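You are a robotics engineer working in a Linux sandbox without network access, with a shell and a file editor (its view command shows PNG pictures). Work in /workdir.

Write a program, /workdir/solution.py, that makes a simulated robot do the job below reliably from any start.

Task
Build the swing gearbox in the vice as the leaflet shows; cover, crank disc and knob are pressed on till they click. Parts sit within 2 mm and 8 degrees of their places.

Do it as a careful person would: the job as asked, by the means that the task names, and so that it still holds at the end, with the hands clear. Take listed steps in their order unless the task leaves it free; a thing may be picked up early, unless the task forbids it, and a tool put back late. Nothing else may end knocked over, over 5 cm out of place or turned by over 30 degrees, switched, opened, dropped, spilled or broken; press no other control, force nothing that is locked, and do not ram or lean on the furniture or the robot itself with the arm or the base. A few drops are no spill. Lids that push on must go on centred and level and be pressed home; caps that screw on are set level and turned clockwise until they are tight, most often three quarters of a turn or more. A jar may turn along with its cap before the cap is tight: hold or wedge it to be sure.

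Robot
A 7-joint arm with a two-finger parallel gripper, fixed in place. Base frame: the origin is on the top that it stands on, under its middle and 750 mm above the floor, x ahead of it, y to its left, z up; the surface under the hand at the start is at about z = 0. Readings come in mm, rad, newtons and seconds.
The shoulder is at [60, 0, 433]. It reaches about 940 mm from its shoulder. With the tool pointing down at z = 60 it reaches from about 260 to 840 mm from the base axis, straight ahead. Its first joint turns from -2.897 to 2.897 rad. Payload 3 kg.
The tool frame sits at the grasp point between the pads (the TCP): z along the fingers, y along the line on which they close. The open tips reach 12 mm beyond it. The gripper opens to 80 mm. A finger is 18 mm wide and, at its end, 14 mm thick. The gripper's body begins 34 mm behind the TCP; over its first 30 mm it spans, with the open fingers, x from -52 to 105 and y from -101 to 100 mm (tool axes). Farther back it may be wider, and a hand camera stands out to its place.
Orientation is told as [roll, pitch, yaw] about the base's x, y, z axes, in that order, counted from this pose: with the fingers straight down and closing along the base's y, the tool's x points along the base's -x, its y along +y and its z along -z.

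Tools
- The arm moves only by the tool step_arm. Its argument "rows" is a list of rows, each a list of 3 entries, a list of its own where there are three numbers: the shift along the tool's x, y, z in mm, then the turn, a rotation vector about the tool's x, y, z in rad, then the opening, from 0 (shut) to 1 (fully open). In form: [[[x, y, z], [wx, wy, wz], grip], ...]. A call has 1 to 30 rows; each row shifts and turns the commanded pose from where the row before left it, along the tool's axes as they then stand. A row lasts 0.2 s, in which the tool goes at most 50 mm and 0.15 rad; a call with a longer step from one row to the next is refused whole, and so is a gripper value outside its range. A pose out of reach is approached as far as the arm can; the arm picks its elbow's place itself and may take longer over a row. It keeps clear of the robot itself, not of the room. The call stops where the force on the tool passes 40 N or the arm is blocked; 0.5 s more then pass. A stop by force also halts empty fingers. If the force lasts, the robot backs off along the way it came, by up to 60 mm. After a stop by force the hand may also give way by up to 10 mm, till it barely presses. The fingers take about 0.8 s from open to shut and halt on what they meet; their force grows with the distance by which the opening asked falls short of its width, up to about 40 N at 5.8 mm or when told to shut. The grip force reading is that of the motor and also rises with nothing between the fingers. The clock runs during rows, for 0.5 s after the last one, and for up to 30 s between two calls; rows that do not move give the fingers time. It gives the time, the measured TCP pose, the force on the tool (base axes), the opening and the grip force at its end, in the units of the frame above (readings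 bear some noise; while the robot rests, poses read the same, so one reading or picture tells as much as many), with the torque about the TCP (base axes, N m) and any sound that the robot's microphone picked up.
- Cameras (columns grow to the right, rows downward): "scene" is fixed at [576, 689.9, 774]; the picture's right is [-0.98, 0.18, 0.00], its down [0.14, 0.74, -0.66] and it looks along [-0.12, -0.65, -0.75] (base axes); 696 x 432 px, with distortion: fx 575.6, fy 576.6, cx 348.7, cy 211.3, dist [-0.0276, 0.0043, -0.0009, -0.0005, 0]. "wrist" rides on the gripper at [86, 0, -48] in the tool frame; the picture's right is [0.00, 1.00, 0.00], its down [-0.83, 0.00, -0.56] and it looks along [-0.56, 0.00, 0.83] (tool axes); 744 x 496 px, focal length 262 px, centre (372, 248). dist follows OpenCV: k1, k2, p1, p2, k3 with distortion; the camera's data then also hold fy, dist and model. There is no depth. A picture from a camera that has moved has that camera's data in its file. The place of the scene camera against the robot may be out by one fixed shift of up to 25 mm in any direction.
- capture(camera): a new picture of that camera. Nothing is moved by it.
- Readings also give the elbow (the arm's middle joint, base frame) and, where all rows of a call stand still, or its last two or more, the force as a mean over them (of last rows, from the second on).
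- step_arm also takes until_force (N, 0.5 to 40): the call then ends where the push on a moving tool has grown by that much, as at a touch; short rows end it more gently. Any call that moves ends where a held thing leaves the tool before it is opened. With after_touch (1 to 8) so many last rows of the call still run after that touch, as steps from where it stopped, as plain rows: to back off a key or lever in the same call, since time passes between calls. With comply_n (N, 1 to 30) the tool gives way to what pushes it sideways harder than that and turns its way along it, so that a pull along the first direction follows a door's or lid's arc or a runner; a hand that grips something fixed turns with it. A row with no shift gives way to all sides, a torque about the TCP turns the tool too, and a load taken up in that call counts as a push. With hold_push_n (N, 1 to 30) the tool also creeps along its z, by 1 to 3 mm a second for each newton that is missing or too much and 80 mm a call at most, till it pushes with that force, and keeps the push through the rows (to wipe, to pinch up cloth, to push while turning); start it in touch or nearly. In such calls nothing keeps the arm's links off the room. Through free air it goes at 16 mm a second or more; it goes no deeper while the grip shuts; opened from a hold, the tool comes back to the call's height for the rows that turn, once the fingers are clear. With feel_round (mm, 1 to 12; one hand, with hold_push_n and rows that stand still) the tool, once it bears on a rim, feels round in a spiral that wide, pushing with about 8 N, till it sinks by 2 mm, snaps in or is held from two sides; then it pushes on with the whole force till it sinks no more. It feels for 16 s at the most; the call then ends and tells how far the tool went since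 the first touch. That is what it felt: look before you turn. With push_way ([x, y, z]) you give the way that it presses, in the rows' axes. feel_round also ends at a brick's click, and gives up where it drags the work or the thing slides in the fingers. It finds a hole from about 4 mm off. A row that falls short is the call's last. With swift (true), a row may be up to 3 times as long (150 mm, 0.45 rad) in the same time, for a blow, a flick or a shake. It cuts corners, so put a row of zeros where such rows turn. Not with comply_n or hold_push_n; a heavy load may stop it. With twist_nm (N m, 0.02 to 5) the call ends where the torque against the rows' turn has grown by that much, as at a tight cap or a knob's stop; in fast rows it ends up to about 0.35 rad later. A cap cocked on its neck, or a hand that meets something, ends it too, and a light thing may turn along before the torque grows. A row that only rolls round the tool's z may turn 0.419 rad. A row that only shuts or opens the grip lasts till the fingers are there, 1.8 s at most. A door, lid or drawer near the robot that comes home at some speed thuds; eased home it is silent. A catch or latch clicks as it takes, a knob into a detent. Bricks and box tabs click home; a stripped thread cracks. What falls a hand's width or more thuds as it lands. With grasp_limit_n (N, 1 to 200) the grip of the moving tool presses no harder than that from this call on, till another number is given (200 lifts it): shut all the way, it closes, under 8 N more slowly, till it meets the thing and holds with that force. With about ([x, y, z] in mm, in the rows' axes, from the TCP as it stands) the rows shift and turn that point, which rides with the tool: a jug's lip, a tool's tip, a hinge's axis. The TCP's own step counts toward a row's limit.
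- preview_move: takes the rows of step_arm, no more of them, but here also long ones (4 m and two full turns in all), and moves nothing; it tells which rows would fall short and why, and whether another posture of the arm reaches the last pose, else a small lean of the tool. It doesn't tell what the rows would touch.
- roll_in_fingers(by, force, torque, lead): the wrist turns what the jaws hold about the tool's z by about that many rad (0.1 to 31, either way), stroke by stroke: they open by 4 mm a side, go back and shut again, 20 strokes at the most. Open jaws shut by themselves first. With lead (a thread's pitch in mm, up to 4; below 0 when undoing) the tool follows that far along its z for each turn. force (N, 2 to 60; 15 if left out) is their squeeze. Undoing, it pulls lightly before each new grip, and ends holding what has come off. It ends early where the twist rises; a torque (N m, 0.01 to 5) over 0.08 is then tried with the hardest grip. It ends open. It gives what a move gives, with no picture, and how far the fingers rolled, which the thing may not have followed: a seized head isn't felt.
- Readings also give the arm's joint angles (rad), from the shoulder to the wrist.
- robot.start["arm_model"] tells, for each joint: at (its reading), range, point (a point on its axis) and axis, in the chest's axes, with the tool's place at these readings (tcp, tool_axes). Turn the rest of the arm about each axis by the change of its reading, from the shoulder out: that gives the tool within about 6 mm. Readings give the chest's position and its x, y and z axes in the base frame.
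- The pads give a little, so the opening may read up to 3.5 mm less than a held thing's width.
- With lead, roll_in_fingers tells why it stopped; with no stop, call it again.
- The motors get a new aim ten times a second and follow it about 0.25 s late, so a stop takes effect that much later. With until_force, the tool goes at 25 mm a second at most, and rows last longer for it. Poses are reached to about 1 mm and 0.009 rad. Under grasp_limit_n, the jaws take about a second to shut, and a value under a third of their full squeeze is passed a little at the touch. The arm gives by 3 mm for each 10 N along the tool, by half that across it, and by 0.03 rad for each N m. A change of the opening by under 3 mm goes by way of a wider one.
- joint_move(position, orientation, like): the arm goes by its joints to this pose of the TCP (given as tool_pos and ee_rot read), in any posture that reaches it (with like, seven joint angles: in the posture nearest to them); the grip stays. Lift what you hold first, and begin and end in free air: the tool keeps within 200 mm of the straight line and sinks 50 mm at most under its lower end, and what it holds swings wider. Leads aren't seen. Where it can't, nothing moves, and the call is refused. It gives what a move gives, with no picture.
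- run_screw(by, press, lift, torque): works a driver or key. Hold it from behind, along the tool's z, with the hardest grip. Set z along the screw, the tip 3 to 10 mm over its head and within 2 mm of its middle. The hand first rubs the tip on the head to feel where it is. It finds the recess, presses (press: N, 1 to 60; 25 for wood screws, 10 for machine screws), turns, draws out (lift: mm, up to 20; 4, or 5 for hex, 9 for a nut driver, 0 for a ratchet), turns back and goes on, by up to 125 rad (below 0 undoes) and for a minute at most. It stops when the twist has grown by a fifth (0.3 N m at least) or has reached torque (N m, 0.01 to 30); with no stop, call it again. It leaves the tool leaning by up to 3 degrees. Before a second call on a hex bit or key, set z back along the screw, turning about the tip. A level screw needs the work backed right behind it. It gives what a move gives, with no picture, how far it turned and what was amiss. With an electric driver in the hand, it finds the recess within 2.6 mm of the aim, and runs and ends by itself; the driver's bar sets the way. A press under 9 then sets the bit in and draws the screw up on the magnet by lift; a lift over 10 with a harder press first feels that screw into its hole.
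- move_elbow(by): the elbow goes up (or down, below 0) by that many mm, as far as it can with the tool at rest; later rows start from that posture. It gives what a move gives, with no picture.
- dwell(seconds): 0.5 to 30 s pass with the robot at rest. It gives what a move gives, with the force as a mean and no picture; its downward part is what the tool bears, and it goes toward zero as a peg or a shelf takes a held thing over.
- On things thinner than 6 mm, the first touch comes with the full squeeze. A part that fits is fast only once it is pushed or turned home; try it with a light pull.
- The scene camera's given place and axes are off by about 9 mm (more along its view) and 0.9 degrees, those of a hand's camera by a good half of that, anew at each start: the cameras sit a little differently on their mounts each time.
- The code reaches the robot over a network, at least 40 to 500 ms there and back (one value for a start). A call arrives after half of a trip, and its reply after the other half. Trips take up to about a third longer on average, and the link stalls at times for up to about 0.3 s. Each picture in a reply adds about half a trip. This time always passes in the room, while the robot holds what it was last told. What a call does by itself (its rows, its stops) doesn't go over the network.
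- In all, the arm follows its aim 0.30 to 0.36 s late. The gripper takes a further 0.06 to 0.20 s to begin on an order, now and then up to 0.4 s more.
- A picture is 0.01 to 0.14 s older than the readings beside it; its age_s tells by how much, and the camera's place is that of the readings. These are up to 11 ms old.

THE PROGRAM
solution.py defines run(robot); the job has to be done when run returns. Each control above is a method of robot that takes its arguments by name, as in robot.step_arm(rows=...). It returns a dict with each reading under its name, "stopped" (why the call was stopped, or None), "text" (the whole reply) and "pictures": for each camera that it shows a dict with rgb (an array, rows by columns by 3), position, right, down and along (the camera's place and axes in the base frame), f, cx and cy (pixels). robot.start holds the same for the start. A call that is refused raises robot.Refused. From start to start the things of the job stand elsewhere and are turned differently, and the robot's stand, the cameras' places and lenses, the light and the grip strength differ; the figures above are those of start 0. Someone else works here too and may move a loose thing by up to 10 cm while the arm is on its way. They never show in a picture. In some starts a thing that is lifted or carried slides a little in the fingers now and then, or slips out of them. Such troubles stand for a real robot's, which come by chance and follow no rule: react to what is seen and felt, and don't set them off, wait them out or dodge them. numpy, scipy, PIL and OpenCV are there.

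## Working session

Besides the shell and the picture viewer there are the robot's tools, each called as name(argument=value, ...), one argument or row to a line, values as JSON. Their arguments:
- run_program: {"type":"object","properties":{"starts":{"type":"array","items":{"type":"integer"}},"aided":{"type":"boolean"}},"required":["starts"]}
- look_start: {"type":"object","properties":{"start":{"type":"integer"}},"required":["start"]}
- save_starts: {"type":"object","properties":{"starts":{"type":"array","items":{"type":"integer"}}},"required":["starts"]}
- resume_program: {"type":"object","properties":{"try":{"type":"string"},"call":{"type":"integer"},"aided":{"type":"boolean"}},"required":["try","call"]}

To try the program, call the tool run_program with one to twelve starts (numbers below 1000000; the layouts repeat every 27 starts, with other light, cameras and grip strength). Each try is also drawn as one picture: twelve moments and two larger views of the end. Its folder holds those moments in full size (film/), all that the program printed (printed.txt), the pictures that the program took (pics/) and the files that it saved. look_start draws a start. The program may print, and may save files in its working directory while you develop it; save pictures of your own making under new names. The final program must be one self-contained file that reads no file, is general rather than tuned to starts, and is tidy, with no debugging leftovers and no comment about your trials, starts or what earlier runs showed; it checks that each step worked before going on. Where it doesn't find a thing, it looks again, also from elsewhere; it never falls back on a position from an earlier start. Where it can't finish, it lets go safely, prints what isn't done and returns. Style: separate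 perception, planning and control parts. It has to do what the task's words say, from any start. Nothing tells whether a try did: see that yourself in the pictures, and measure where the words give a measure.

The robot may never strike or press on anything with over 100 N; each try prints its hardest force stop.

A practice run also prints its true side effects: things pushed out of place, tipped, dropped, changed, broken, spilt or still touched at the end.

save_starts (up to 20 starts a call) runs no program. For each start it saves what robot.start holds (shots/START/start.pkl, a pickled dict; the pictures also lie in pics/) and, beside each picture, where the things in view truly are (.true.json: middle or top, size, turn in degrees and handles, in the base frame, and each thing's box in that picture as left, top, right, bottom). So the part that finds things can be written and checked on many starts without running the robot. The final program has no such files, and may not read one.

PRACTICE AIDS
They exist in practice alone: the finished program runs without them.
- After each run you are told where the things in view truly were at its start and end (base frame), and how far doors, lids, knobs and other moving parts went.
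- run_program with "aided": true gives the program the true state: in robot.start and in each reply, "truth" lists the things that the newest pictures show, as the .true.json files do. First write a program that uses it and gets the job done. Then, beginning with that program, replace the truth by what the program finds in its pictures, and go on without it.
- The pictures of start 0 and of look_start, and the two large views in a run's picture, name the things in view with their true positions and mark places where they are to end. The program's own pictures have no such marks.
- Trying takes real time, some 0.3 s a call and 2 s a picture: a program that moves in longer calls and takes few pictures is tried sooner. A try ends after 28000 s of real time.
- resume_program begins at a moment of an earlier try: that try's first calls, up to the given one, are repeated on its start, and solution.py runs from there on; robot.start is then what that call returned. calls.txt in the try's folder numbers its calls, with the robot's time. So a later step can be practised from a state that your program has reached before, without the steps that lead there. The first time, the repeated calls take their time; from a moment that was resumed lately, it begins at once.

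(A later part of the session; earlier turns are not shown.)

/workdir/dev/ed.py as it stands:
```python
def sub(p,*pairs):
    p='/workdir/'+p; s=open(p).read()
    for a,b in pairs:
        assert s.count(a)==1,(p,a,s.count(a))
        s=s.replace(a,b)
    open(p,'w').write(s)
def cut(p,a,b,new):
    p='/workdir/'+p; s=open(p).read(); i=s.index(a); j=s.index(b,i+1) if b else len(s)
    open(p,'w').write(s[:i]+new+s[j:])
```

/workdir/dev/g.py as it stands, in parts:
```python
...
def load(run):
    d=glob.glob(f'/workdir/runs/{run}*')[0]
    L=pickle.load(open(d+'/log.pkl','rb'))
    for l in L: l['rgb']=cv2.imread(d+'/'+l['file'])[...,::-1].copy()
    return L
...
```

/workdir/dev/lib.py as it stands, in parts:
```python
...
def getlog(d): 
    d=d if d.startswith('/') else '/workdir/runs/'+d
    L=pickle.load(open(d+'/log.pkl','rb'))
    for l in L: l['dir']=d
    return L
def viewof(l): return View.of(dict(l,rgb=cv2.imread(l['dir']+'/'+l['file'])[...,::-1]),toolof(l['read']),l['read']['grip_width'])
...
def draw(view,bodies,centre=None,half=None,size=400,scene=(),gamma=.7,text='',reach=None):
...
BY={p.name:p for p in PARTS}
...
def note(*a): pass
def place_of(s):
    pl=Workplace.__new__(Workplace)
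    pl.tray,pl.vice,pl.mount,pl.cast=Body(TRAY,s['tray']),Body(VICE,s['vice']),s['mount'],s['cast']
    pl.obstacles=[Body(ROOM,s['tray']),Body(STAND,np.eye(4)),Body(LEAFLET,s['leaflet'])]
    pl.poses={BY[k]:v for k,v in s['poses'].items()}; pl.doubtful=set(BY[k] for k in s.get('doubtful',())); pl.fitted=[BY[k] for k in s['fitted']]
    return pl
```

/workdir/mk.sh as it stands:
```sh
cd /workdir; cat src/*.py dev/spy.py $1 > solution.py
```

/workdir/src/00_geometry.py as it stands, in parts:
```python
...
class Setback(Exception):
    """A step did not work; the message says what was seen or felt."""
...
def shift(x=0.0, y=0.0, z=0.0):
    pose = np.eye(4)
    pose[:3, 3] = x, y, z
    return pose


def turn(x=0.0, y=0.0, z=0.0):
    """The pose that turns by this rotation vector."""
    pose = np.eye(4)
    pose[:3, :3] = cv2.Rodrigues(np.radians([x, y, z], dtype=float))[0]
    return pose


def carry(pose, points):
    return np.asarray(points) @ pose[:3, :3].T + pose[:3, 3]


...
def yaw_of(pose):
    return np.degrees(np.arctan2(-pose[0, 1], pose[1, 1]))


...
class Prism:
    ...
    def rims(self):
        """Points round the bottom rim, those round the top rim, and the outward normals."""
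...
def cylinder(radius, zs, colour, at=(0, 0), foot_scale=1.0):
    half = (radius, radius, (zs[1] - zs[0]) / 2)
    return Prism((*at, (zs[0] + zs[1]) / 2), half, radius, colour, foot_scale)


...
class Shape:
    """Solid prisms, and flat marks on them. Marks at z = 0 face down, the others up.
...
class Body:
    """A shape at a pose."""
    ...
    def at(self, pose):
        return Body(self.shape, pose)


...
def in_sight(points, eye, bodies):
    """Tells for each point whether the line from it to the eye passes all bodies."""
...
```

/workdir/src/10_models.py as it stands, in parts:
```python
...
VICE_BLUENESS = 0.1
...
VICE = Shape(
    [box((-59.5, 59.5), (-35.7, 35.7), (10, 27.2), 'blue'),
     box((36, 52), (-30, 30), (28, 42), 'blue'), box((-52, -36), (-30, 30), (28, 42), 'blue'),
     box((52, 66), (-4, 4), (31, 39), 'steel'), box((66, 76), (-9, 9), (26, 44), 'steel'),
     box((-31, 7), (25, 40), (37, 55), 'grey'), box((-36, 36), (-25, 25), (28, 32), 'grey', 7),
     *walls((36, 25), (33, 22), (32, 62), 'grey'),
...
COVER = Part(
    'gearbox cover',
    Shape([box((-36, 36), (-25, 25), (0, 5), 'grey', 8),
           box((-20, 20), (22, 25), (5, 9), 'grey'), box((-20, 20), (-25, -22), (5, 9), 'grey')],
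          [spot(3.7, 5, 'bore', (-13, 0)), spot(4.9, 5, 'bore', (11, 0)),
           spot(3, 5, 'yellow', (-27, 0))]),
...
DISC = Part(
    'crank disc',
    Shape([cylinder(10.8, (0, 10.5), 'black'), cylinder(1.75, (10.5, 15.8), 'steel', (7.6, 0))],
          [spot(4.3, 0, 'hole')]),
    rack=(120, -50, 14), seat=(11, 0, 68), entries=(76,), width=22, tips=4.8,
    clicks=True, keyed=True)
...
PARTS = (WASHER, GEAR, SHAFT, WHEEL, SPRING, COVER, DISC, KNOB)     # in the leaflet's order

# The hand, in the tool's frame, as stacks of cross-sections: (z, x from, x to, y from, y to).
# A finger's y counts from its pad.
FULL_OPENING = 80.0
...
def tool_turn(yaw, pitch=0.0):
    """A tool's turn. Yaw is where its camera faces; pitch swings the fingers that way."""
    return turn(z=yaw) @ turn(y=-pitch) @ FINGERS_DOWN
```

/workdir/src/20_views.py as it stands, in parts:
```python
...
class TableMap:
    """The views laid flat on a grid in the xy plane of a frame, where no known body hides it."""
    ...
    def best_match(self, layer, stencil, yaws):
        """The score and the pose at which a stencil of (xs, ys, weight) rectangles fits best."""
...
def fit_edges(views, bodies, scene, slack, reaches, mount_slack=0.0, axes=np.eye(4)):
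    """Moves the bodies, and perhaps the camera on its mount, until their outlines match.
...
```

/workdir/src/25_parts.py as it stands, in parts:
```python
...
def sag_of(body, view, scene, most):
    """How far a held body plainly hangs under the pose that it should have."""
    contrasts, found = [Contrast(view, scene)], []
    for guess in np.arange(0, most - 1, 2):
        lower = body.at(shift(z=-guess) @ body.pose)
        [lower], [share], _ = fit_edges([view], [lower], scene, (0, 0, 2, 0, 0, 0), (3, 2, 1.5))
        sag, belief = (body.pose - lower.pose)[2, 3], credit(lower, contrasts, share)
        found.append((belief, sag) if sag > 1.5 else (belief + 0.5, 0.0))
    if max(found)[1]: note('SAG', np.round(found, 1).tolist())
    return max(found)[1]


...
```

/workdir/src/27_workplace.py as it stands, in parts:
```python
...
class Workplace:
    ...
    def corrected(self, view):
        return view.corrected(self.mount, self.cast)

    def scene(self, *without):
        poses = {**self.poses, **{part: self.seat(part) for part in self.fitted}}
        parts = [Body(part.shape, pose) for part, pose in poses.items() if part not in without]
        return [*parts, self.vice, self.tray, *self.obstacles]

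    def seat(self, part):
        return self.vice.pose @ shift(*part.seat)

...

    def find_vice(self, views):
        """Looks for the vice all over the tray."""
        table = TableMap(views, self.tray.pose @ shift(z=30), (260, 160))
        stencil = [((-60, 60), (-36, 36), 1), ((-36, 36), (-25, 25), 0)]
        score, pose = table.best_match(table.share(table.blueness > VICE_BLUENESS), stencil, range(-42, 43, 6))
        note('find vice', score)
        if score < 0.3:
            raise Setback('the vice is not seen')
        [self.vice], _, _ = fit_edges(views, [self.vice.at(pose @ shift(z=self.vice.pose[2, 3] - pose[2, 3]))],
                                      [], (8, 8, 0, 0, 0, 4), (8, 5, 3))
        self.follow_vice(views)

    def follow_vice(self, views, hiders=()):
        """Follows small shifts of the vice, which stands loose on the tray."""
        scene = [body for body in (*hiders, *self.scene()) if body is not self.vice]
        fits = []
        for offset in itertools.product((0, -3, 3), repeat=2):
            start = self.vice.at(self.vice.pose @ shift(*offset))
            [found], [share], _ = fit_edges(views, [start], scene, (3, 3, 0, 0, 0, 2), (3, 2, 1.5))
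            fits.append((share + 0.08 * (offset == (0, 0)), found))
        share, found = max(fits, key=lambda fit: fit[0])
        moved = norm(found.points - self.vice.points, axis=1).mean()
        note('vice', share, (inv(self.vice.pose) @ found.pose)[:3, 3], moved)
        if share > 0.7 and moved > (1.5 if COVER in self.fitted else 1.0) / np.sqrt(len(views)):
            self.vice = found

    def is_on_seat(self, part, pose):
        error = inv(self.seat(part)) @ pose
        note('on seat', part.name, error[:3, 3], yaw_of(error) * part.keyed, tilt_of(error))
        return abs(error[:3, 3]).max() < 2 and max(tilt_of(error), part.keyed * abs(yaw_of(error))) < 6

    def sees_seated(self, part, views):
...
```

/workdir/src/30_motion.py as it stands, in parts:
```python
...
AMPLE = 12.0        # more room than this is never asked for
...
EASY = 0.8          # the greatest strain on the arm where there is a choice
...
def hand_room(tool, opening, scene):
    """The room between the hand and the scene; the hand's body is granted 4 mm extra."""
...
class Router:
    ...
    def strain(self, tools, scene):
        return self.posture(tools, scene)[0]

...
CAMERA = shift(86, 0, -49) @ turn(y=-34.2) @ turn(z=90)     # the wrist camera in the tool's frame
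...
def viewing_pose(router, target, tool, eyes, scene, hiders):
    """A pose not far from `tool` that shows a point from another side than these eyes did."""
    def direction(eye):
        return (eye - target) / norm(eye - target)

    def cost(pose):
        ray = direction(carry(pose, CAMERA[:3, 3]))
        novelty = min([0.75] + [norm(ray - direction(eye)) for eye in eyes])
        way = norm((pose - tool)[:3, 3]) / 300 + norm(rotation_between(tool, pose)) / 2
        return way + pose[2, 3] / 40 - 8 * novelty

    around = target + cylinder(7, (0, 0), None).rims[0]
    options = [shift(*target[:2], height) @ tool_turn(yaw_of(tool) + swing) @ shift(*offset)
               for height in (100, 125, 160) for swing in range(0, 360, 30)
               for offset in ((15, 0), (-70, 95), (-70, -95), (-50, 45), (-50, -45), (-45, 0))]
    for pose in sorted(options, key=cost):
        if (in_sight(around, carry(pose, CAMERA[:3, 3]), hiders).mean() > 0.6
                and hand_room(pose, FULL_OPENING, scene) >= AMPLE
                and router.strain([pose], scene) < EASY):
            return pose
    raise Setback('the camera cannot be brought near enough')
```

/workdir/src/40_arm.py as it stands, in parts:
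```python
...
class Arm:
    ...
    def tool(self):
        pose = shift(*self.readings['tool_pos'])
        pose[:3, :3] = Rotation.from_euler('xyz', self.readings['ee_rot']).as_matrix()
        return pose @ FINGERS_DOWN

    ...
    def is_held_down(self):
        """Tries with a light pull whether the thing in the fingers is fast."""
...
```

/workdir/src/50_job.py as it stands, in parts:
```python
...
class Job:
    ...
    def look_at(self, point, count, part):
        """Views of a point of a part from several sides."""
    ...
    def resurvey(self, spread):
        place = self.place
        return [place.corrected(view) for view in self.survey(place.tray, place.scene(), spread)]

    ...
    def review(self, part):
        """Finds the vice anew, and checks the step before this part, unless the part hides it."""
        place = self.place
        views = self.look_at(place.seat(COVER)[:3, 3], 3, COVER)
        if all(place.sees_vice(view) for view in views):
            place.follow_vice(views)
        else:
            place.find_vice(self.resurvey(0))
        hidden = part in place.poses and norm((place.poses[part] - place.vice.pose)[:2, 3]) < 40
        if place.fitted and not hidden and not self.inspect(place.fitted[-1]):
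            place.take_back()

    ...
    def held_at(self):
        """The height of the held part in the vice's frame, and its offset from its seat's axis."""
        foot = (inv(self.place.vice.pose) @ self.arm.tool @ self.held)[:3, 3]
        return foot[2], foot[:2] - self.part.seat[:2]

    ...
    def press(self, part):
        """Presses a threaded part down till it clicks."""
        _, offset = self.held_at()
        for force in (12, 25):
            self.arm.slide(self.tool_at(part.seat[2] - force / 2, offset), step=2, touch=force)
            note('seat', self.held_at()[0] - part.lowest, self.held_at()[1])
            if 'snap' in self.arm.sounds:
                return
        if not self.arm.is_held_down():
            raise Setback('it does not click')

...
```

```bash
cd /workdir; f() { cut -c1-150 | sed 's/swing_to\///g; s/ q3 -\?0.0//'; }; grep -B9 -m1 "SETBACK" runs/030_start12/notes.txt | f; echo; grep -B50 -m1 "SETBACK" runs/030_start15/notes.txt | grep -v "look_at" | f; echo;  grep -B90 -m1 "SETBACK" runs/030_start18/notes.txt | grep -E "^#|press|grip" | f; grep -A300 -m1 "SETBACK" runs/030_start18/notes.txt | grep "^#" | f
```

```text
26 46s bring/go/jump [-114.8  -55.1   93.6] y70 F [-0. -0. -0.] w 13.8 
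27 47s bring/go/jump [ 4.6  0.1 93.6] y90 F [-0.  0.  1.] w 13.8 
28 48s bring/go/jump [ 4.6 -0.  87.4] y90 F [0. 1. 0.] w 13.8 
29 bring/look x011.png
# blue 0.98 386
# vice 1.02 [-0.1   0.18  0.  ] 0.21
30 51s thread/slide [10.5 -0.4 63.7] y90 F [0. 1. 1.] w 0.0 
31 thread/look x012.png
32 52s thread/settle/jump [10.4 -0.3 63.5] y90 F [-0. -0. -1.] w 0.0 the held thing left the tool; the commanded pose is now the measured one
# SETBACK thrust washer the held thing left the tool; the commanded pose is now the measured one

226 331s bring/go/jump [ 10.4   0.1 105.4] y-130 F [ 0. -0.  0.] w 20.7 
227 bring/look x067.png
# blue 0.83 268
# vice 0.77 [-1.48 -3.17  0.  ] 3.49
228 333s thread/slide [11.1  0.6 99.1] y-130 F [-1.  0.  0.] w 20.7 
229 thread/look x068.png
230 335s thread/settle/jump [11.3  0.6 95.3] y-130 F [-1.  0. -0.] w 20.7 
231 336s thread/settle/jump [11.3  0.5 95.2] y-130 F [0. 0. 0.] w 20.7 
232 337s thread/jump [10.6  0.6 92.3] y-130 F [-1. -0.  6.] w 20.7 
# thread 1.87 [-0.41  0.59] [-1.2 -0.1  6.2]
233 338s thread/jump [10.1  1.  92.4] y-130 F [-1. -0.  6.] w 20.7 
# thread 1.97 [-0.91  0.94] [-0.6 -0.3  5.9]
234 339s thread/jump [10.3  0.8 95.3] y-130 F [-1.  1. -0.] w 20.7 
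235 340s thread/settle/jump [12.7 -0.1 95.3] y-130 F [-0.  0. -0.] w 20.7 
236 341s thread/jump [12.3  0.7 92.4] y-130 F [ 0. -0.  6.] w 20.7 
# thread 1.97 [1.21 0.65] [ 0.  -0.3  5.5]
237 342s thread/jump [11.6  1.1 92.1] y-130 F [-1.  0.  6.] w 20.7 
# thread 1.67 [0.58 1.01] [-1.1  0.2  5.7]
238 343s thread/jump [11.8  1.  95. ] y-130 F [ 0. -1. -0.] w 20.7 
239 344s thread/settle/jump [12.7  1.5 95.4] y-130 F [-0. -0. -0.] w 20.7 
240 345s thread/settle/jump [12.6  1.6 95.4] y-130 F [ 0.  0. -0.] w 20.7 
241 346s thread/jump [11.6  2.3 92.3] y-130 F [-0. -0.  6.] w 20.7 
# thread 1.87 [0.5  2.24] [-0.3 -0.4  5.5]
242 347s thread/jump [12.   2.3 90.1] y-130 F [-1. -0. -0.] w 20.7 
# thread -0.33 [1.   2.17] [-1.1 -0.5 -0.3]
243 349s press/slide [11.4  3.4 84.3] y-130 F [-0. -1. 10.] w 20.7  heard: snap
# seat -1.13 [0.39 3.35]
244 351s let_go/set_opening [11.6  3.4 84.5] y-130 F [-0. -1.  0.] w 27.8 
245 354s retreat/slide [ 11.6   1.7 115.3] y-130 F [ 0. -0. -0.] w 27.8 
# vice 0.62 [1.74 3.47 0.  ] 3.88
# inspect -0.81
# on seat crank disc [ 0.52  2.03 -1.06] -29.41 0.00
# vice 0.70 [1.33 3.42 0.  ] 3.66
# inspect -1.94
# on seat crank disc [-0.31  0.04 -0.31] 9.87 0.00
# SETBACK crank disc it is not seen in its place

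# vice 0.79 [0.01 0.99 0.  ] 0.98
# inspect -2.19
# on seat crank disc [-0.56  1.12 -0.79] 4.48 0.00
# grasp pull knob True 0.00 180.00
# pregrasp 4.10 0.08
272 376s fetch/grip/slide [-63.5 -65.9  30.9] y70 F [-1.  0. -0.] w 29.4 
273 377s fetch/grip/settle/jump [-63.2 -65.3  27.7] y70 F [ 0. -0.  1.] w 29.4 
274 378s fetch/grip/set_opening [-62.5 -66.2  27.6] y70 F [-0. -0. -0.] w 15.9 
275 fetch/grip/look x075.png
# blue 0.88 259
# vice 0.81 [-0.63  1.49  0.  ] 1.59
# thread 1.76 [1.36 0.34] [-0.9 -0.7  4.7]
# thread 1.76 [1.86 0.84] [0.6 0.3 4.8]
# thread 1.96 [2.36 0.14] [0.  0.7 5.7]
# thread 1.96 [2.86 0.54] [-0.3 -0.6  5.8]
# thread 1.86 [2.16 2.04] [0.9 0.1 4.5]
# thread 1.96 [2.66 2.44] [ 0.1 -0.5  5. ]
# thread 1.66 [-0.14  2.24] [0.1 0.8 4.4]
# thread 1.66 [0.56 2.64] [ 0.1 -0.4  4.3]
# thread 1.76 [-1.04 -0.16] [-0.5 -0.5  4.6]
# thread 1.56 [-0.44  0.24] [-0.6 -1.1  4.9]
# thread 1.76 [-0.04 -1.36] [-0.6 -0.4  3.3]
# thread 1.66 [ 0.46 -0.96] [ 0.2 -0.4  4.8]
# thread 1.86 [ 1.56 -1.36] [0.6 0.2 5.1]
# thread 1.96 [ 2.16 -1.06] [0.  0.  4.6]
# thread -0.64 [ 4.31 -0.39] [-0.6 -0.1 -0.4]
319 423s press/slide [-7.5  0.5 94.5] y70 F [1. 2. 3.] w 15.8 
# seat -4.54 [5.47 0.47]
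320 424s press/slide [-6.9  1.4 90.9] y70 F [-1.  0.  9.] w 15.8 
# seat -8.14 [6.15 1.34]
321 425s press/is_held_down/jump [-6.8  1.  91.5] y70 F [1. 2. 0.] w 15.8 
322 426s press/is_held_down/jump [-6.8  1.2 92.4] y70 F [ 0. -0. -0.] w 15.8 
323 427s press/is_held_down/jump [-6.9  1.2 93.5] y70 F [ 0. -0. -0.] w 15.8 
# SETBACK pull knob it does not click
# SETBACK pull knob it does not click
# free spot 0.00 [   0. -220.] 45.00
# blue 0.85 312
# blue 0.79 376
# blue 0.65 237
# vice 0.53 [-0.06 -0.24  0.  ] 0.85
# vice 0.50 [-0.13 -1.95  0.  ] 1.94
# inspect -2.28
# on seat crank disc [ 0.24  0.79 -0.85] -17.32 0.00
# vice 0.41 [-0.19  2.72  0.  ] 2.73
# inspect -2.55
# on seat crank disc [ 0.3  -0.11 -0.01] -4.46 0.00
# grasp pull knob True 0.00 180.00
# pregrasp 4.06 0.11
# blue 0.72 258
# vice 0.70 [ 0.66 -4.24  0.  ] 4.28
# thread 0.16 [ 0.42 -0.44] [ 0.6 -0.1 -0.6]
# seat -0.24 [ 0.11 -0.68]
# vice 0.60 [-0.18 -1.64  0.  ] 1.65
# inspect 1.33
# on seat pull knob [-0.14 -1.31  0.45] 0.00 0.00
# cpu 54.09
```

```bash
cd /workdir; cat dev/mont.py dev/t_in.py; cat > /tmp/t.py <<'E'
from lib import *
ims=[]
for d in ('030_start15','030_start18','030_start7'):
    L=getlog(d); S=[l for l in L if l['part']=='crank disc' and (l['tag'].startswith('inspect') or l['tag']=='bring/look')][:3]
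    v0=[l for l in L if l['part']=='gearbox cover' and l['tag']=='bring/look'][-1]['state']['vice']
    for l in S:
        pl=place_of(l['state']); v=pl.corrected(viewof(l)); pl.vice=Body(VICE,v0)
        ims.append(draw(v,[pl.vice,Body(COVER.shape,pl.seat(COVER))]+([Body(DISC.shape,pl.seat(DISC))] if 'insp' in l['tag'] else []),carry(v0,(0,0,55)),60,430,pl.scene()))
cv2.imwrite('/workdir/v/a.png',np.vstack([np.hstack(ims[i:i+3]) for i in (0,3,6)]))
E
./py /tmp/t.py
```

```text
import sys, cv2, numpy as np
def mont(files,out,cols=3,scale=1.0):
    ims=[cv2.imread(f) if isinstance(f,str) else f for f in files]
    ims=[cv2.resize(i,None,fx=scale,fy=scale,interpolation=cv2.INTER_AREA if scale<1 else cv2.INTER_CUBIC) for i in ims]
    h=max(i.shape[0] for i in ims); w=max(i.shape[1] for i in ims)
    rows=(len(ims)+cols-1)//cols
    M=np.zeros((rows*h,cols*w,3),np.uint8)
    for k,i in enumerate(ims):
        M[k//cols*h:k//cols*h+i.shape[0],k%cols*w:k%cols*w+i.shape[1]]=i
    cv2.imwrite(out,M)
if __name__=='__main__':
    mont(sys.argv[4:],sys.argv[1],int(sys.argv[2]),float(sys.argv[3]))
from lib import *
L=getlog(sys.argv[1]); ims=[]
for i in map(int,sys.argv[2:]):
    l=L[i]; s=l['state']; v=viewof(l).corrected(s['mount'],0); p=BY[s['part'] or l['part']]
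    b=Body(p.shape,v.tool@s['held'] if s['part'] else s['poses'][p.name])
    ims.append(draw(v,[b],b.middle,max(30,p.shape.radius*1.3),400,text='%d %s'%(i,l['tag'])))
    print(i,l['truth'].get(p.name), boxc(b))
while len(ims)%3: ims.append(ims[0]*0)
cv2.imwrite('v/a.png',np.vstack([np.hstack(ims[i:i+3]) for i in range(0,len(ims),3)]))
```

View /workdir/v/a.png

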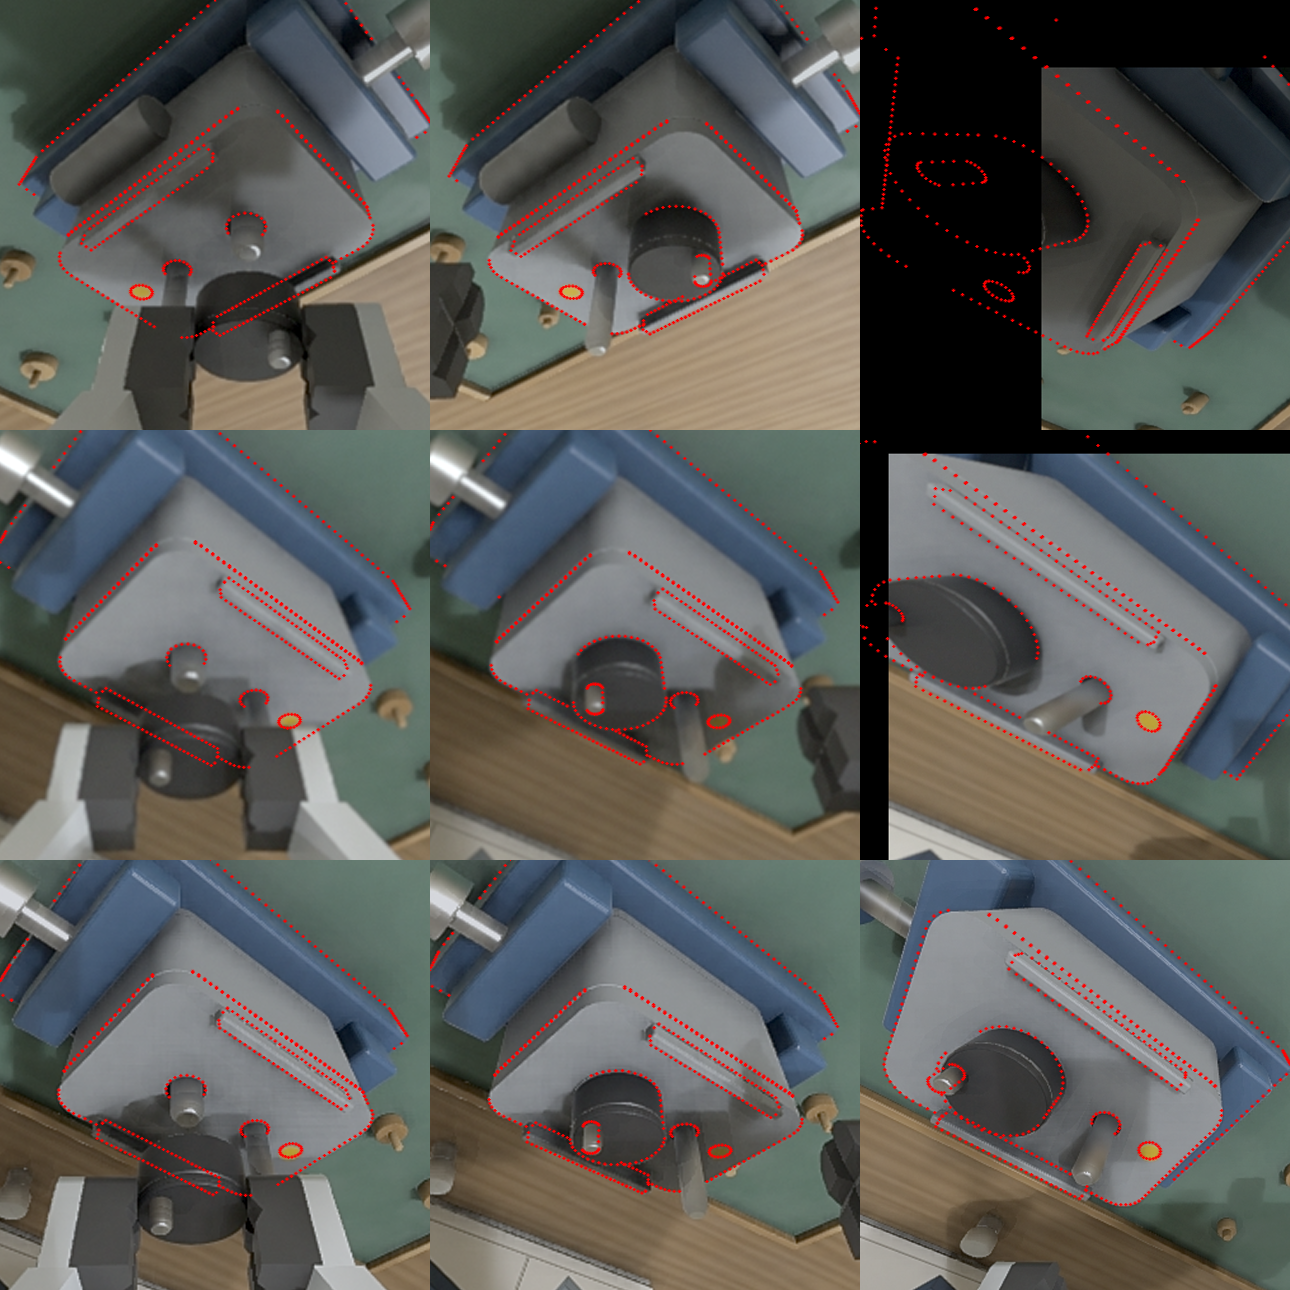

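```bash
cd /workdir; cat > /tmp/p.py <<'E'
from ed import *
cut('src/27_workplace.py',"    def follow_vice(","    def is_on_seat(",'''    def follow_vice(self, views, hiders=()):
        """Follows small shifts of the vice, which stands loose on the tray."""
        def fit(offset):
            start = Body(shape, self.vice.pose @ shift(*offset))
            [found], [share], _ = fit_edges(views, [start], scene, (3, 3, 0, 0, 0, 2), (3, 2, 1.5))
            return share, self.vice.at(found.pose)

        shape = vice_with(self.fitted)
        scene = [body for body in (*hiders, *self.scene(*self.fitted)) if body is not self.vice]
        share, found = fit((0, 0))
        if share < 0.7:
            fits = map(fit, itertools.product((0, -4, 4), repeat=2))
            share, found = max(fits, key=lambda entry: entry[0])
        moved = norm(found.points - self.vice.points, axis=1).mean()
        note('vice', share, (inv(self.vice.pose) @ found.pose)[:3, 3], moved)
        if share > 0.7 and moved > 1 / np.sqrt(len(views)):
            self.vice = found

''')
sub('src/10_models.py',("# The hand, in the tool's frame",'''
def vice_with(parts):
    """One shape for the vice with these parts on their seats."""
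    def seated(pieces, part):
        return [replace(piece, centre=tuple(np.add(piece.centre, part.seat))) for piece in pieces]

    solids = [solid for part in parts for solid in seated(part.shape.solids, part)]
    marks = seated(COVER.shape.marks, COVER) if COVER in parts else VICE.marks
    return Shape(solids + VICE.solids, marks, len(solids) + len(VICE.outlined))


# The hand, in the tool's frame'''))
cut('src/30_motion.py',"    around = target +","    raise Setback('the camera cannot",'''    around = target + cylinder(7, (0, 0), None).rims[0]
    options = [shift(*target[:2], height) @ tool_turn(yaw_of(tool) + swing) @ shift(*offset)
               for height in (100, 125, 150, 180) for swing in range(0, 360, 30)
               for offset in ((15, 0), (-70, 95), (-70, -95), (-50, 45), (-50, -45), (-45, 0))]
    for least_seen, pose in itertools.product((0.6, 0.3, 0), sorted(options, key=cost)):
        right, down, along = carry(inv(pose @ CAMERA), target)
        if (max(abs(right), 1.6 * abs(down)) < along
                and in_sight(around, carry(pose, CAMERA[:3, 3]), hiders).mean() >= least_seen
                and hand_room(pose, FULL_OPENING, scene) >= AMPLE
                and router.strain([pose], scene) < EASY):
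            return pose
''')
E
./py /tmp/p.py; cat > dev/t_vice.py <<'E'
from lib import *
runs=sorted(os.path.basename(d) for a in sys.argv[2:] for d in glob.glob('/workdir/runs/'+a+'*'))[int(sys.argv[1])::2]
R=[]
for d in runs:
    L=getlog(d)
    for i,l in enumerate(L):
        s=l['state']; h=l['truth'].get('gearbox housing')
        if l['tag']!='bring/look' or not h: continue
        pl=place_of(s); v=pl.corrected(viewof(l)); V=shift(*h['centre'][:2],pl.vice.pose[2,3])@turn(z=h['yaw'])@shift(-8.25)
        if norm((V-pl.tray.pose)[:2,3])<0.8: V=shift(*pl.tray.pose[:2,3],V[2,3])@turn(z=yaw_of(pl.tray.pose))
        pl.vice=Body(VICE,V); p=BY[s['part']]
        for name,parts in (('all',pl.fitted),('cov',pl.fitted if COVER in pl.fitted else [])):
            if name=='cov' and (parts==pl.fitted): continue
            sc=[b for b in (Body(p.shape,v.tool@s['held']),*pl.scene(*parts)) if b is not pl.vice]; shape=vice_with(parts)
            for off in ((0,0),(1.5,1.5),(-2,0),(0,-4),(4,0),(-4,4)):
                [f],[sh],_=fit_edges([v],[Body(shape,V@shift(*off))],sc,(3,3,0,0,0,2),(3,2,1.5))
                R.append((d,p.name,name,off,sh,(inv(V)@f.pose)[:2,3]))
pickle.dump(R,open(f'/tmp/vice{sys.argv[1]}.pkl','wb'))
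E
(./py t_vice.py 0 029 030 & ./py t_vice.py 1 029 030; wait); cat > /tmp/t.py <<'E'
from lib import *
R=sum((pickle.load(open(f'/tmp/vice{i}.pkl','rb')) for i in (0,1)),[])
for p in PARTS:
  for name in ('all','cov'):
    S=[r for r in R if r[1:3]==(p.name,name)]
    if not S: continue
    Z=[r for r in S if r[3]==(0,0)]; bad=[r[4] for r in S if norm(r[5])>1.5] or [0]; mid=[norm(r[5]) for r in S if 0<norm(r[3])<3]
    print(p.name,name,'share',np.percentile([r[4] for r in Z],[0,20,50]),'err',np.percentile([norm(r[5]) for r in Z],[50,100]),np.mean([r[5] for r in Z],0),'from2',np.percentile(mid,[50,90,100]),'bad share',np.percentile(bad,[50,90,100]))
E
./py /tmp/t.py
```

```text
thrust washer all share [0.84 0.89 0.93] err [0.49 1.05] [0.06 0.23] from2 [1.58 3.18 3.41] bad share [0.53 0.63 0.68]
crank gear all share [0.72 0.83 0.87] err [0.55 1.23] [ 0.38 -0.  ] from2 [0.7  2.76 2.87] bad share [0.53 0.66 0.7 ]
crank gear cov share [0.72 0.83 0.88] err [0.56 1.23] [0.37 0.  ] from2 [0.97 2.81 3.39] bad share [0.54 0.66 0.74]
clutch shaft all share [0.73 0.78 0.83] err [0.38 1.21] [ 0.37 -0.04] from2 [0.87 2.48 3.05] bad share [0.54 0.65 0.7 ]
clutch shaft cov share [0.82 0.87 0.9 ] err [0.39 1.17] [ 0.34 -0.03] from2 [1.48 3.09 3.33] bad share [0.61 0.73 0.78]
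worm wheel all share [0.7  0.74 0.77] err [0.63 1.37] [ 0.38 -0.11] from2 [0.89 2.18 2.98] bad share [0.45 0.53 0.55]
worm wheel cov share [0.77 0.81 0.84] err [0.66 1.33] [ 0.4 -0.1] from2 [1.6  2.91 3.17] bad share [0.55 0.69 0.71]
clutch spring all share [0.69 0.76 0.8 ] err [0.56 1.21] [ 0.38 -0.09] from2 [0.91 2.31 2.83] bad share [0.48 0.56 0.63]
clutch spring cov share [0.76 0.87 0.91] err [0.58 1.19] [ 0.38 -0.09] from2 [2.23 2.96 3.45] bad share [0.64 0.73 0.76]
gearbox cover all share [0.66 0.7  0.74] err [0.61 1.47] [ 0.42 -0.04] from2 [1.74 3.24 3.53] bad share [0.5  0.63 0.68]
gearbox cover cov share [0.77 0.79 0.85] err [0.61 1.42] [ 0.42 -0.08] from2 [2.22 3.25 3.56] bad share [0.59 0.73 0.76]
crank disc all share [0.45 0.59 0.68] err [0.59 1.46] [ 0.39 -0.14] from2 [0.8  1.61 1.91] bad share [0.37 0.49 0.59]
pull knob all share [0.59 0.68 0.74] err [0.39 1.28] [ 0.17 -0.04] from2 [0.55 2.1  2.39] bad share [0.35 0.45 0.54]
```

```bash
cd /workdir; cat > /tmp/p.py <<'E'
from ed import *
cut('src/27_workplace.py',"    def find_vice(","    def is_on_seat(",'''    def find_vice(self, views):
        """Looks for the vice all over the tray."""
        table = TableMap(views, self.tray.pose @ shift(z=30), (260, 160))
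        stencil = [((-60, 60), (-36, 36), 1), ((-36, 36), (-25, 25), 0)]
        blue = table.share(table.blueness > VICE_BLUENESS)
        _, pose = table.best_match(blue, stencil, range(-42, 43, 6))
        pose[2, 3] = self.vice.pose[2, 3]
        [rough], _, _ = fit_edges(views, [Body(vice_with(self.fitted), pose)], [],
                                  (8, 8, 0, 0, 0, 4), (8, 5, 3))
        note('rough vice', (inv(self.vice.pose) @ pose)[:2, 3], (inv(self.vice.pose) @ rough.pose)[:2, 3])
        self.follow_vice(views, guesses=[rough.pose])

    def follow_vice(self, views, hiders=(), guesses=()):
        """Follows small shifts of the vice, which stands loose on the tray."""
        shape, fits = vice_with(self.fitted), []
        scene = [body for body in (*hiders, *self.scene(*self.fitted)) if body is not self.vice]
        for pose, x, y in itertools.product((self.vice.pose, *guesses), (0, -3, 3), (0, -3, 3)):
            [found], [share], _ = fit_edges(views, [Body(shape, pose @ shift(x, y))], scene,
                                            (3, 3, 0, 0, 0, 2), (3, 2, 1.5))
            fits.append((share if fits else share + 0.08, self.vice.at(found.pose)))
        share, found = max(fits, key=lambda fit: fit[0])
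        moved = norm(found.points - self.vice.points, axis=1).mean()
        note('vice', share, (inv(self.vice.pose) @ found.pose)[:3, 3], moved)
        if share > 0.55 and moved > 1 / np.sqrt(len(views)):
            self.vice = found

''')
cut('src/50_job.py',"        views = self.look_at(place.seat(COVER)","        hidden =","        place.find_vice(self.resurvey(0))\n")
E
./py /tmp/p.py; cat > dev/t_vice.py <<'E'
from lib import *
runs=sorted(os.path.basename(d) for a in sys.argv[2:] for d in glob.glob('/workdir/runs/'+a+'*'))[int(sys.argv[1])::2]
R={}; rng=np.random.default_rng(0)
for d in runs:
    L=getlog(d)
    for tag,G in itertools.groupby(L,lambda l:l['tag']):
        G=list(G); l=G[-1]; s=l['state'] or L[8]['state']; h=l['truth'].get('gearbox housing')
        if not (tag=='bring/look' or 'survey' in tag or 'inspect' in tag) or not h: continue
        pl=place_of(s); vs=[pl.corrected(viewof(l)) for l in G]; V=shift(*h['centre'][:2],pl.vice.pose[2,3])@turn(z=h['yaw'])@shift(-8.25)
        if norm((V-pl.tray.pose)[:2,3])<0.8: V=shift(*pl.tray.pose[:2,3],V[2,3])@turn(z=yaw_of(pl.tray.pose))
        for k in (0,1):
            if 'survey' in tag:
                pl.vice=Body(VICE,V@shift(*k*rng.uniform(-20,20,2))); pl.find_vice(vs)
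            else:
                pl.vice=Body(VICE,V@shift(*k*rng.uniform(-4,4,2))@turn(z=k*rng.uniform(-2,2))); pl.follow_vice(vs,[Body(BY[s['part']].shape,vs[0].tool@s['held'])] if s['part'] else [])
            R.setdefault((tag[:12],COVER in pl.fitted,k),[]).append(norm((pl.vice.pose-V)[:2,3]))
for k in sorted(R): print(k,len(R[k]),np.percentile(R[k],[50,90,100]))
E
(./py t_vice.py 0 029 030 > /tmp/a & ./py t_vice.py 1 029 030 > /tmp/b; wait); paste /tmp/a /tmp/b
```

```text
('bring/look', False, 0) 40 [0.   1.07 1.47]	('bring/look', False, 0) 48 [0.   1.21 1.37]
('bring/look', False, 1) 40 [0.51 1.17 1.48]	('bring/look', False, 1) 48 [0.54 1.21 1.37]
('bring/look', True, 0) 11 [0.   1.23 1.23]	('bring/look', True, 0) 17 [0.   1.23 1.46]
('bring/look', True, 1) 11 [0.49 1.23 1.23]	('bring/look', True, 1) 17 [0.49 2.01 3.92]
('get_bearings', False, 0) 8 [0.   1.04 1.33]	('get_bearings', False, 0) 8 [0.   0.27 0.9 ]
('get_bearings', False, 1) 8 [0.21 1.04 1.33]	('get_bearings', False, 1) 8 [0.13 0.53 0.9 ]
('inspect/look', False, 0) 39 [0.   1.11 1.31]	('inspect/look', False, 0) 48 [0.   1.13 1.36]
('inspect/look', False, 1) 39 [0.52 1.19 4.39]	('inspect/look', False, 1) 48 [0.47 1.25 3.8 ]
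('inspect/look', True, 0) 11 [0.   1.03 1.2 ]	('inspect/look', True, 0) 16 [0.   1.18 1.44]
('inspect/look', True, 1) 11 [0.56 1.21 2.52]	('inspect/look', True, 1) 16 [0.77 3.45 4.26]
('locate/resur', True, 0) 2 [0.94 0.96 0.96]	('locate/resur', True, 0) 1 [1.37 1.37 1.37]
('locate/resur', True, 1) 2 [0.95 0.96 0.97]	('locate/resur', True, 1) 1 [1.39 1.39 1.39]
('review/inspe', False, 0) 4 [0. 0. 0.]	('review/inspe', True, 0) 2 [0.57 0.7  0.73]
('review/inspe', False, 1) 4 [0.19 0.55 0.7 ]	('review/inspe', True, 1) 2 [0.58 0.71 0.74]
('review/inspe', True, 0) 1 [1.12 1.12 1.12]	
('review/inspe', True, 1) 1 [1.22 1.22 1.22]	
```

```bash
cd /workdir; cat > /tmp/p.py <<'E'
from ed import *
sub('src/50_job.py',('''                return
        if not self.arm.is_held_down():''','''                return
            if self.held_at()[0] < part.seat[2] - 3:
                raise Setback('it went down past its place')
        if not self.arm.is_held_down():'''))
sub('src/25_parts.py',("belief + 0.5, 0.0","belief + 0.8, 0.0"),("if max(found)[1]: note(","if max((b-0.8*(s==0),s) for b,s in found)[1]: note("))
E
./py /tmp/p.py; sh mk.sh; python -c "import solution"
```

```text
(no output)
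```

run_program(
  starts=[12,17,19,20,21,22,23,24,25,26],
  aided=true,
)

```text
start 12: the program ran to its end; ended at 310 s after 171 calls; force stops 0; side effects: none; picture: runs/031_start12/film.png
truly, at the start (base frame, mm): thrust washer middle [335.0, 210.0, 20.0], turned 0.0 degrees; crank gear middle [468.0, 112.0, 21.0], turned 116.0 degrees; clutch shaft middle [335.0, 270.0, 42.0], turned 0.0 degrees; worm wheel middle [275.0, 285.0, 20.0], turned 0.0 degrees; clutch spring middle [335.0, 325.0, 20.0], turned 0.0 degrees; gearbox cover middle [595.0, 305.0, 21.0], turned 0.0 degrees; crank disc middle [570.0, 114.0, 8.0], turned 82.0 degrees; pull knob middle [485.0, 379.0, 11.0], turned 142.0 degrees; gearbox housing middle [458.0, 265.0, 35.0], turned 0.0 degrees; gearbox leaflet middle [508.0, 537.0, 133.0], turned 2.0 degrees; gearbox tray middle [450.0, 265.0, 11.0], turned 0.0 degrees
truly, at the end (base frame, mm): thrust washer middle [342.0, 208.0, 15.0], turned 71.0 degrees; crank gear middle [468.0, 112.0, 21.0], turned 116.0 degrees; clutch shaft middle [335.0, 270.0, 42.0], turned 0.0 degrees; worm wheel middle [275.0, 285.0, 20.0], turned 0.0 degrees; clutch spring middle [335.0, 325.0, 20.0], turned 0.0 degrees; gearbox cover middle [595.0, 305.0, 21.0], turned 0.0 degrees; crank disc middle [570.0, 114.0, 8.0], turned 82.0 degrees; pull knob middle [485.0, 379.0, 11.0], turned 142.0 degrees; gearbox housing middle [458.0, 265.0, 35.0], turned 0.0 degrees; gearbox tray middle [450.0, 265.0, 11.0], turned 0.0 degrees
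thrust washer: the fingers did not close on it as expected
thrust washer: it is nowhere to be seen
thrust washer: it is nowhere to be seen
thrust washer: it is nowhere to be seen
Giving up: it is nowhere to be seen.
Not fitted: thrust washer, crank gear, clutch shaft, worm wheel, clutch spring, gearbox cover, crank disc, pull knob.

start 17: the program ran to its end; ended at 345 s after 275 calls; force stops 0; side effects: none; picture: runs/031_start17/film.png
truly, at the start (base frame, mm): thrust washer middle [335.0, 210.0, 20.0], turned 0.0 degrees; crank gear middle [476.0, 340.0, 31.0], turned 133.0 degrees; clutch shaft middle [335.0, 270.0, 42.0], turned 0.0 degrees; worm wheel middle [275.0, 285.0, 20.0], turned 0.0 degrees; clutch spring middle [335.0, 325.0, 20.0], turned 0.0 degrees; gearbox cover middle [595.0, 305.0, 21.0], turned 0.0 degrees; crank disc middle [328.0, 396.0, 8.0], turned 148.0 degrees; pull knob middle [495.0, 152.0, 11.0], turned -33.0 degrees
truly, at the end (base frame, mm): clutch shaft middle [437.0, 264.0, 60.0], turned -11.0 degrees; gearbox cover middle [450.0, 265.0, 67.0], turned 0.0 degrees; crank disc middle [461.0, 265.0, 76.0], turned -1.0 degrees; pull knob middle [437.0, 264.0, 90.0], turned -19.0 degrees; gearbox housing middle [458.0, 265.0, 35.0], turned 0.0 degrees; gearbox tray middle [450.0, 265.0, 11.0], turned 0.0 degrees
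The gearbox is built.

start 19: the program ran to its end; ended at 373 s after 271 calls; force stops 0; side effects: none; picture: runs/031_start19/film.png
truly, at the start (base frame, mm): thrust washer middle [335.0, 210.0, 20.0], turned 0.0 degrees; crank gear middle [443.0, 112.0, 21.0], turned -88.0 degrees; clutch shaft middle [335.0, 270.0, 42.0], turned 0.0 degrees; worm wheel middle [275.0, 285.0, 20.0], turned 0.0 degrees; clutch spring middle [335.0, 325.0, 20.0], turned 0.0 degrees; gearbox cover middle [595.0, 305.0, 21.0], turned 0.0 degrees; crank disc middle [690.0, 288.0, 8.0], turned 20.0 degrees; pull knob middle [419.0, 388.0, 11.0], turned -149.0 degrees
truly, at the end (base frame, mm): clutch shaft middle [437.0, 264.0, 60.0], turned -10.0 degrees; gearbox cover middle [450.0, 265.0, 67.0], turned 0.0 degrees; crank disc middle [461.0, 264.0, 76.0], turned 4.0 degrees; pull knob middle [437.0, 264.0, 90.0], turned 171.0 degrees; gearbox housing middle [458.0, 265.0, 35.0], turned 0.0 degrees; gearbox tray middle [450.0, 265.0, 11.0], turned 0.0 degrees
The gearbox is built.

start 20: the program ran to its end; ended at 431 s after 268 calls; force stops 0; side effects: none; picture: runs/031_start20/film.png
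truly, at the start (base frame, mm): thrust washer middle [477.0, 180.0, 20.0], turned -135.0 degrees; crank gear middle [600.0, 1.0, 21.0], turned 144.0 degrees; clutch shaft middle [520.0, 138.0, 42.0], turned -135.0 degrees; worm wheel middle [573.0, 170.0, 20.0], turned -135.0 degrees; clutch spring middle [559.0, 99.0, 20.0], turned -135.0 degrees; gearbox cover middle [361.0, -71.0, 21.0], turned -135.0 degrees; crank disc middle [450.0, -26.0, 16.0], turned 177.0 degrees; pull knob middle [491.0, -4.0, 19.0], turned 17.0 degrees; gearbox housing middle [429.0, 54.0, 35.0], turned -135.0 degrees; gearbox tray middle [435.0, 60.0, 11.0], turned -135.0 degrees
truly, at the end (base frame, mm): clutch shaft middle [443.0, 68.0, 60.0], turned -145.0 degrees; gearbox cover middle [434.0, 59.0, 67.0], turned -135.0 degrees; crank disc middle [426.0, 51.0, 76.0], turned -136.0 degrees; pull knob middle [443.0, 68.0, 90.0], turned 72.0 degrees; gearbox housing middle [428.0, 53.0, 35.0], turned -135.0 degrees; gearbox tray middle [435.0, 60.0, 11.0], turned -135.0 degrees
The gearbox is built.

start 21: the program ran to its end; ended at 407 s after 285 calls; force stops 0; side effects: none; picture: runs/031_start21/film.png
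truly, at the start (base frame, mm): thrust washer middle [548.0, 251.0, 20.0], turned -135.0 degrees; crank gear middle [549.0, 37.0, 34.0], turned 9.0 degrees; clutch shaft middle [590.0, 208.0, 42.0], turned -135.0 degrees; worm wheel middle [644.0, 240.0, 20.0], turned -135.0 degrees; clutch spring middle [629.0, 170.0, 20.0], turned -135.0 degrees; gearbox cover middle [431.0, 0.0, 21.0], turned -135.0 degrees; crank disc middle [672.0, 83.0, 8.0], turned 158.0 degrees; pull knob middle [261.0, 56.0, 11.0], turned -173.0 degrees
truly, at the end (base frame, mm): clutch shaft middle [514.0, 139.0, 60.0], turned -135.0 degrees; gearbox cover middle [505.0, 130.0, 67.0], turned -135.0 degrees; crank disc middle [497.0, 122.0, 76.0], turned -135.0 degrees; pull knob middle [514.0, 139.0, 90.0], turned 117.0 degrees; gearbox housing middle [499.0, 124.0, 35.0], turned -135.0 degrees; gearbox tray middle [506.0, 131.0, 11.0], turned -135.0 degrees
The gearbox is built.

start 22: the program ran to its end; ended at 415 s after 256 calls; force stops 0; side effects: none; picture: runs/031_start22/film.png
truly, at the start (base frame, mm): thrust washer middle [385.0, -88.0, 20.0], turned -45.0 degrees; crank gear middle [490.0, 64.0, 21.0], turned 139.0 degrees; clutch shaft middle [428.0, -46.0, 42.0], turned -45.0 degrees; worm wheel middle [396.0, 7.0, 20.0], turned -45.0 degrees; clutch spring middle [467.0, -7.0, 20.0], turned -45.0 degrees; gearbox cover middle [636.0, -205.0, 21.0], turned -45.0 degrees; crank disc middle [513.0, -306.0, 8.0], turned 93.0 degrees; pull knob middle [571.0, -250.0, 19.0], turned 40.0 degrees; gearbox housing middle [511.0, -136.0, 35.0], turned -45.0 degrees; gearbox leaflet middle [615.0, 132.0, 133.0], turned -44.0 degrees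; gearbox tray middle [506.0, -131.0, 11.0], turned -45.0 degrees
truly, at the end (base frame, mm): clutch shaft middle [497.0, -121.0, 60.0], turned -105.0 degrees; gearbox cover middle [506.0, -131.0, 67.0], turned -45.0 degrees; crank disc middle [514.0, -138.0, 76.0], turned -45.0 degrees; pull knob middle [497.0, -121.0, 90.0], turned 56.0 degrees; gearbox housing middle [511.0, -136.0, 35.0], turned -45.0 degrees; gearbox tray middle [506.0, -131.0, 11.0], turned -45.0 degrees
The gearbox is built.

start 23: the program ran to its end; ended at 477 s after 346 calls; force stops 0; side effects: none; picture: runs/031_start23/film.png
truly, at the start (base frame, mm): thrust washer middle [385.0, 160.0, 20.0], turned 0.0 degrees; crank gear middle [431.0, 134.0, 31.0], turned 6.0 degrees; clutch shaft middle [385.0, 220.0, 42.0], turned 0.0 degrees; worm wheel middle [325.0, 235.0, 20.0], turned 0.0 degrees; clutch spring middle [385.0, 275.0, 20.0], turned 0.0 degrees; gearbox cover middle [645.0, 255.0, 21.0], turned 0.0 degrees; crank disc middle [732.0, 257.0, 8.0], turned -51.0 degrees; pull knob middle [436.0, 364.0, 11.0], turned -92.0 degrees
truly, at the end (base frame, mm): clutch shaft middle [487.0, 214.0, 60.0], turned -50.0 degrees; gearbox cover middle [500.0, 215.0, 67.0], turned 0.0 degrees; crank disc middle [511.0, 214.0, 76.0], turned 1.0 degrees; pull knob middle [487.0, 214.0, 90.0], turned -133.0 degrees; gearbox housing middle [508.0, 215.0, 35.0], turned 0.0 degrees; gearbox tray middle [500.0, 215.0, 11.0], turned 0.0 degrees
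pull knob: it is no longer where it was
The gearbox is built.

start 24: the program ran to its end; ended at 552 s after 316 calls; force stops 0; side effects: none; picture: runs/031_start24/film.png
truly, at the start (base frame, mm): thrust washer middle [335.0, 210.0, 20.0], turned 0.0 degrees; crank gear middle [525.0, 387.0, 26.0], turned 31.0 degrees; clutch shaft middle [335.0, 270.0, 42.0], turned 0.0 degrees; worm wheel middle [275.0, 285.0, 20.0], turned 0.0 degrees; clutch spring middle [335.0, 325.0, 20.0], turned 0.0 degrees; gearbox cover middle [595.0, 305.0, 21.0], turned 0.0 degrees; crank disc middle [359.0, 424.0, 8.0], turned 174.0 degrees; pull knob middle [477.0, 131.0, 11.0], turned -87.0 degrees
truly, at the end (base frame, mm): clutch shaft middle [437.0, 265.0, 60.0], turned -10.0 degrees; gearbox cover middle [450.0, 265.0, 67.0], turned 0.0 degrees; crank disc middle [461.0, 265.0, 76.0], turned 0.0 degrees; pull knob middle [437.0, 265.0, 90.0], turned -71.0 degrees; gearbox housing middle [458.0, 265.0, 35.0], turned 0.0 degrees; gearbox tray middle [450.0, 265.0, 11.0], turned 0.0 degrees
The gearbox is built.

start 25: the program ran to its end; ended at 422 s after 321 calls; force stops 0; side effects: none; picture: runs/031_start25/film.png
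truly, at the start (base frame, mm): thrust washer middle [583.0, 286.0, 20.0], turned -135.0 degrees; crank gear middle [586.0, 419.0, 11.0], turned 35.0 degrees; clutch shaft middle [626.0, 244.0, 42.0], turned -135.0 degrees; worm wheel middle [679.0, 276.0, 20.0], turned -135.0 degrees; clutch spring middle [665.0, 205.0, 20.0], turned -135.0 degrees; gearbox cover middle [467.0, 35.0, 21.0], turned -135.0 degrees; crank disc middle [617.0, 109.0, 21.0], turned -22.0 degrees; pull knob middle [530.0, 236.0, 19.0], turned 67.0 degrees; gearbox housing middle [535.0, 160.0, 35.0], turned -135.0 degrees; gearbox tray middle [541.0, 166.0, 11.0], turned -135.0 degrees
truly, at the end (base frame, mm): clutch shaft middle [550.0, 176.0, 60.0], turned -135.0 degrees; gearbox cover middle [541.0, 166.0, 67.0], turned -136.0 degrees; crank disc middle [533.0, 158.0, 76.0], turned -134.0 degrees; pull knob middle [550.0, 176.0, 90.0], turned 73.0 degrees; gearbox housing middle [535.0, 160.0, 35.0], turned -135.0 degrees; gearbox tray middle [541.0, 166.0, 11.0], turned -135.0 degrees
The gearbox is built.

start 26: the program ran to its end; ended at 494 s after 291 calls; force stops 0; side effects: none; picture: runs/031_start26/film.png
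truly, at the start (base frame, mm): thrust washer middle [385.0, -88.0, 20.0], turned -45.0 degrees; crank gear middle [537.0, 10.0, 26.0], turned 43.0 degrees; clutch shaft middle [428.0, -46.0, 42.0], turned -45.0 degrees; worm wheel middle [396.0, 7.0, 20.0], turned -45.0 degrees; clutch spring middle [467.0, -7.0, 20.0], turned -45.0 degrees; gearbox cover middle [636.0, -205.0, 21.0], turned -45.0 degrees; crank disc middle [338.0, -148.0, 8.0], turned 161.0 degrees; pull knob middle [559.0, -284.0, 19.0], turned -176.0 degrees
truly, at the end (base frame, mm): clutch shaft middle [496.0, -122.0, 60.0], turned -105.0 degrees; gearbox cover middle [506.0, -131.0, 67.0], turned -45.0 degrees; crank disc middle [513.0, -139.0, 76.0], turned -43.0 degrees; pull knob middle [496.0, -122.0, 90.0], turned -160.0 degrees; gearbox housing middle [511.0, -136.0, 35.0], turned -45.0 degrees; gearbox tray middle [506.0, -131.0, 11.0], turned -45.0 degrees
The gearbox is built.
```

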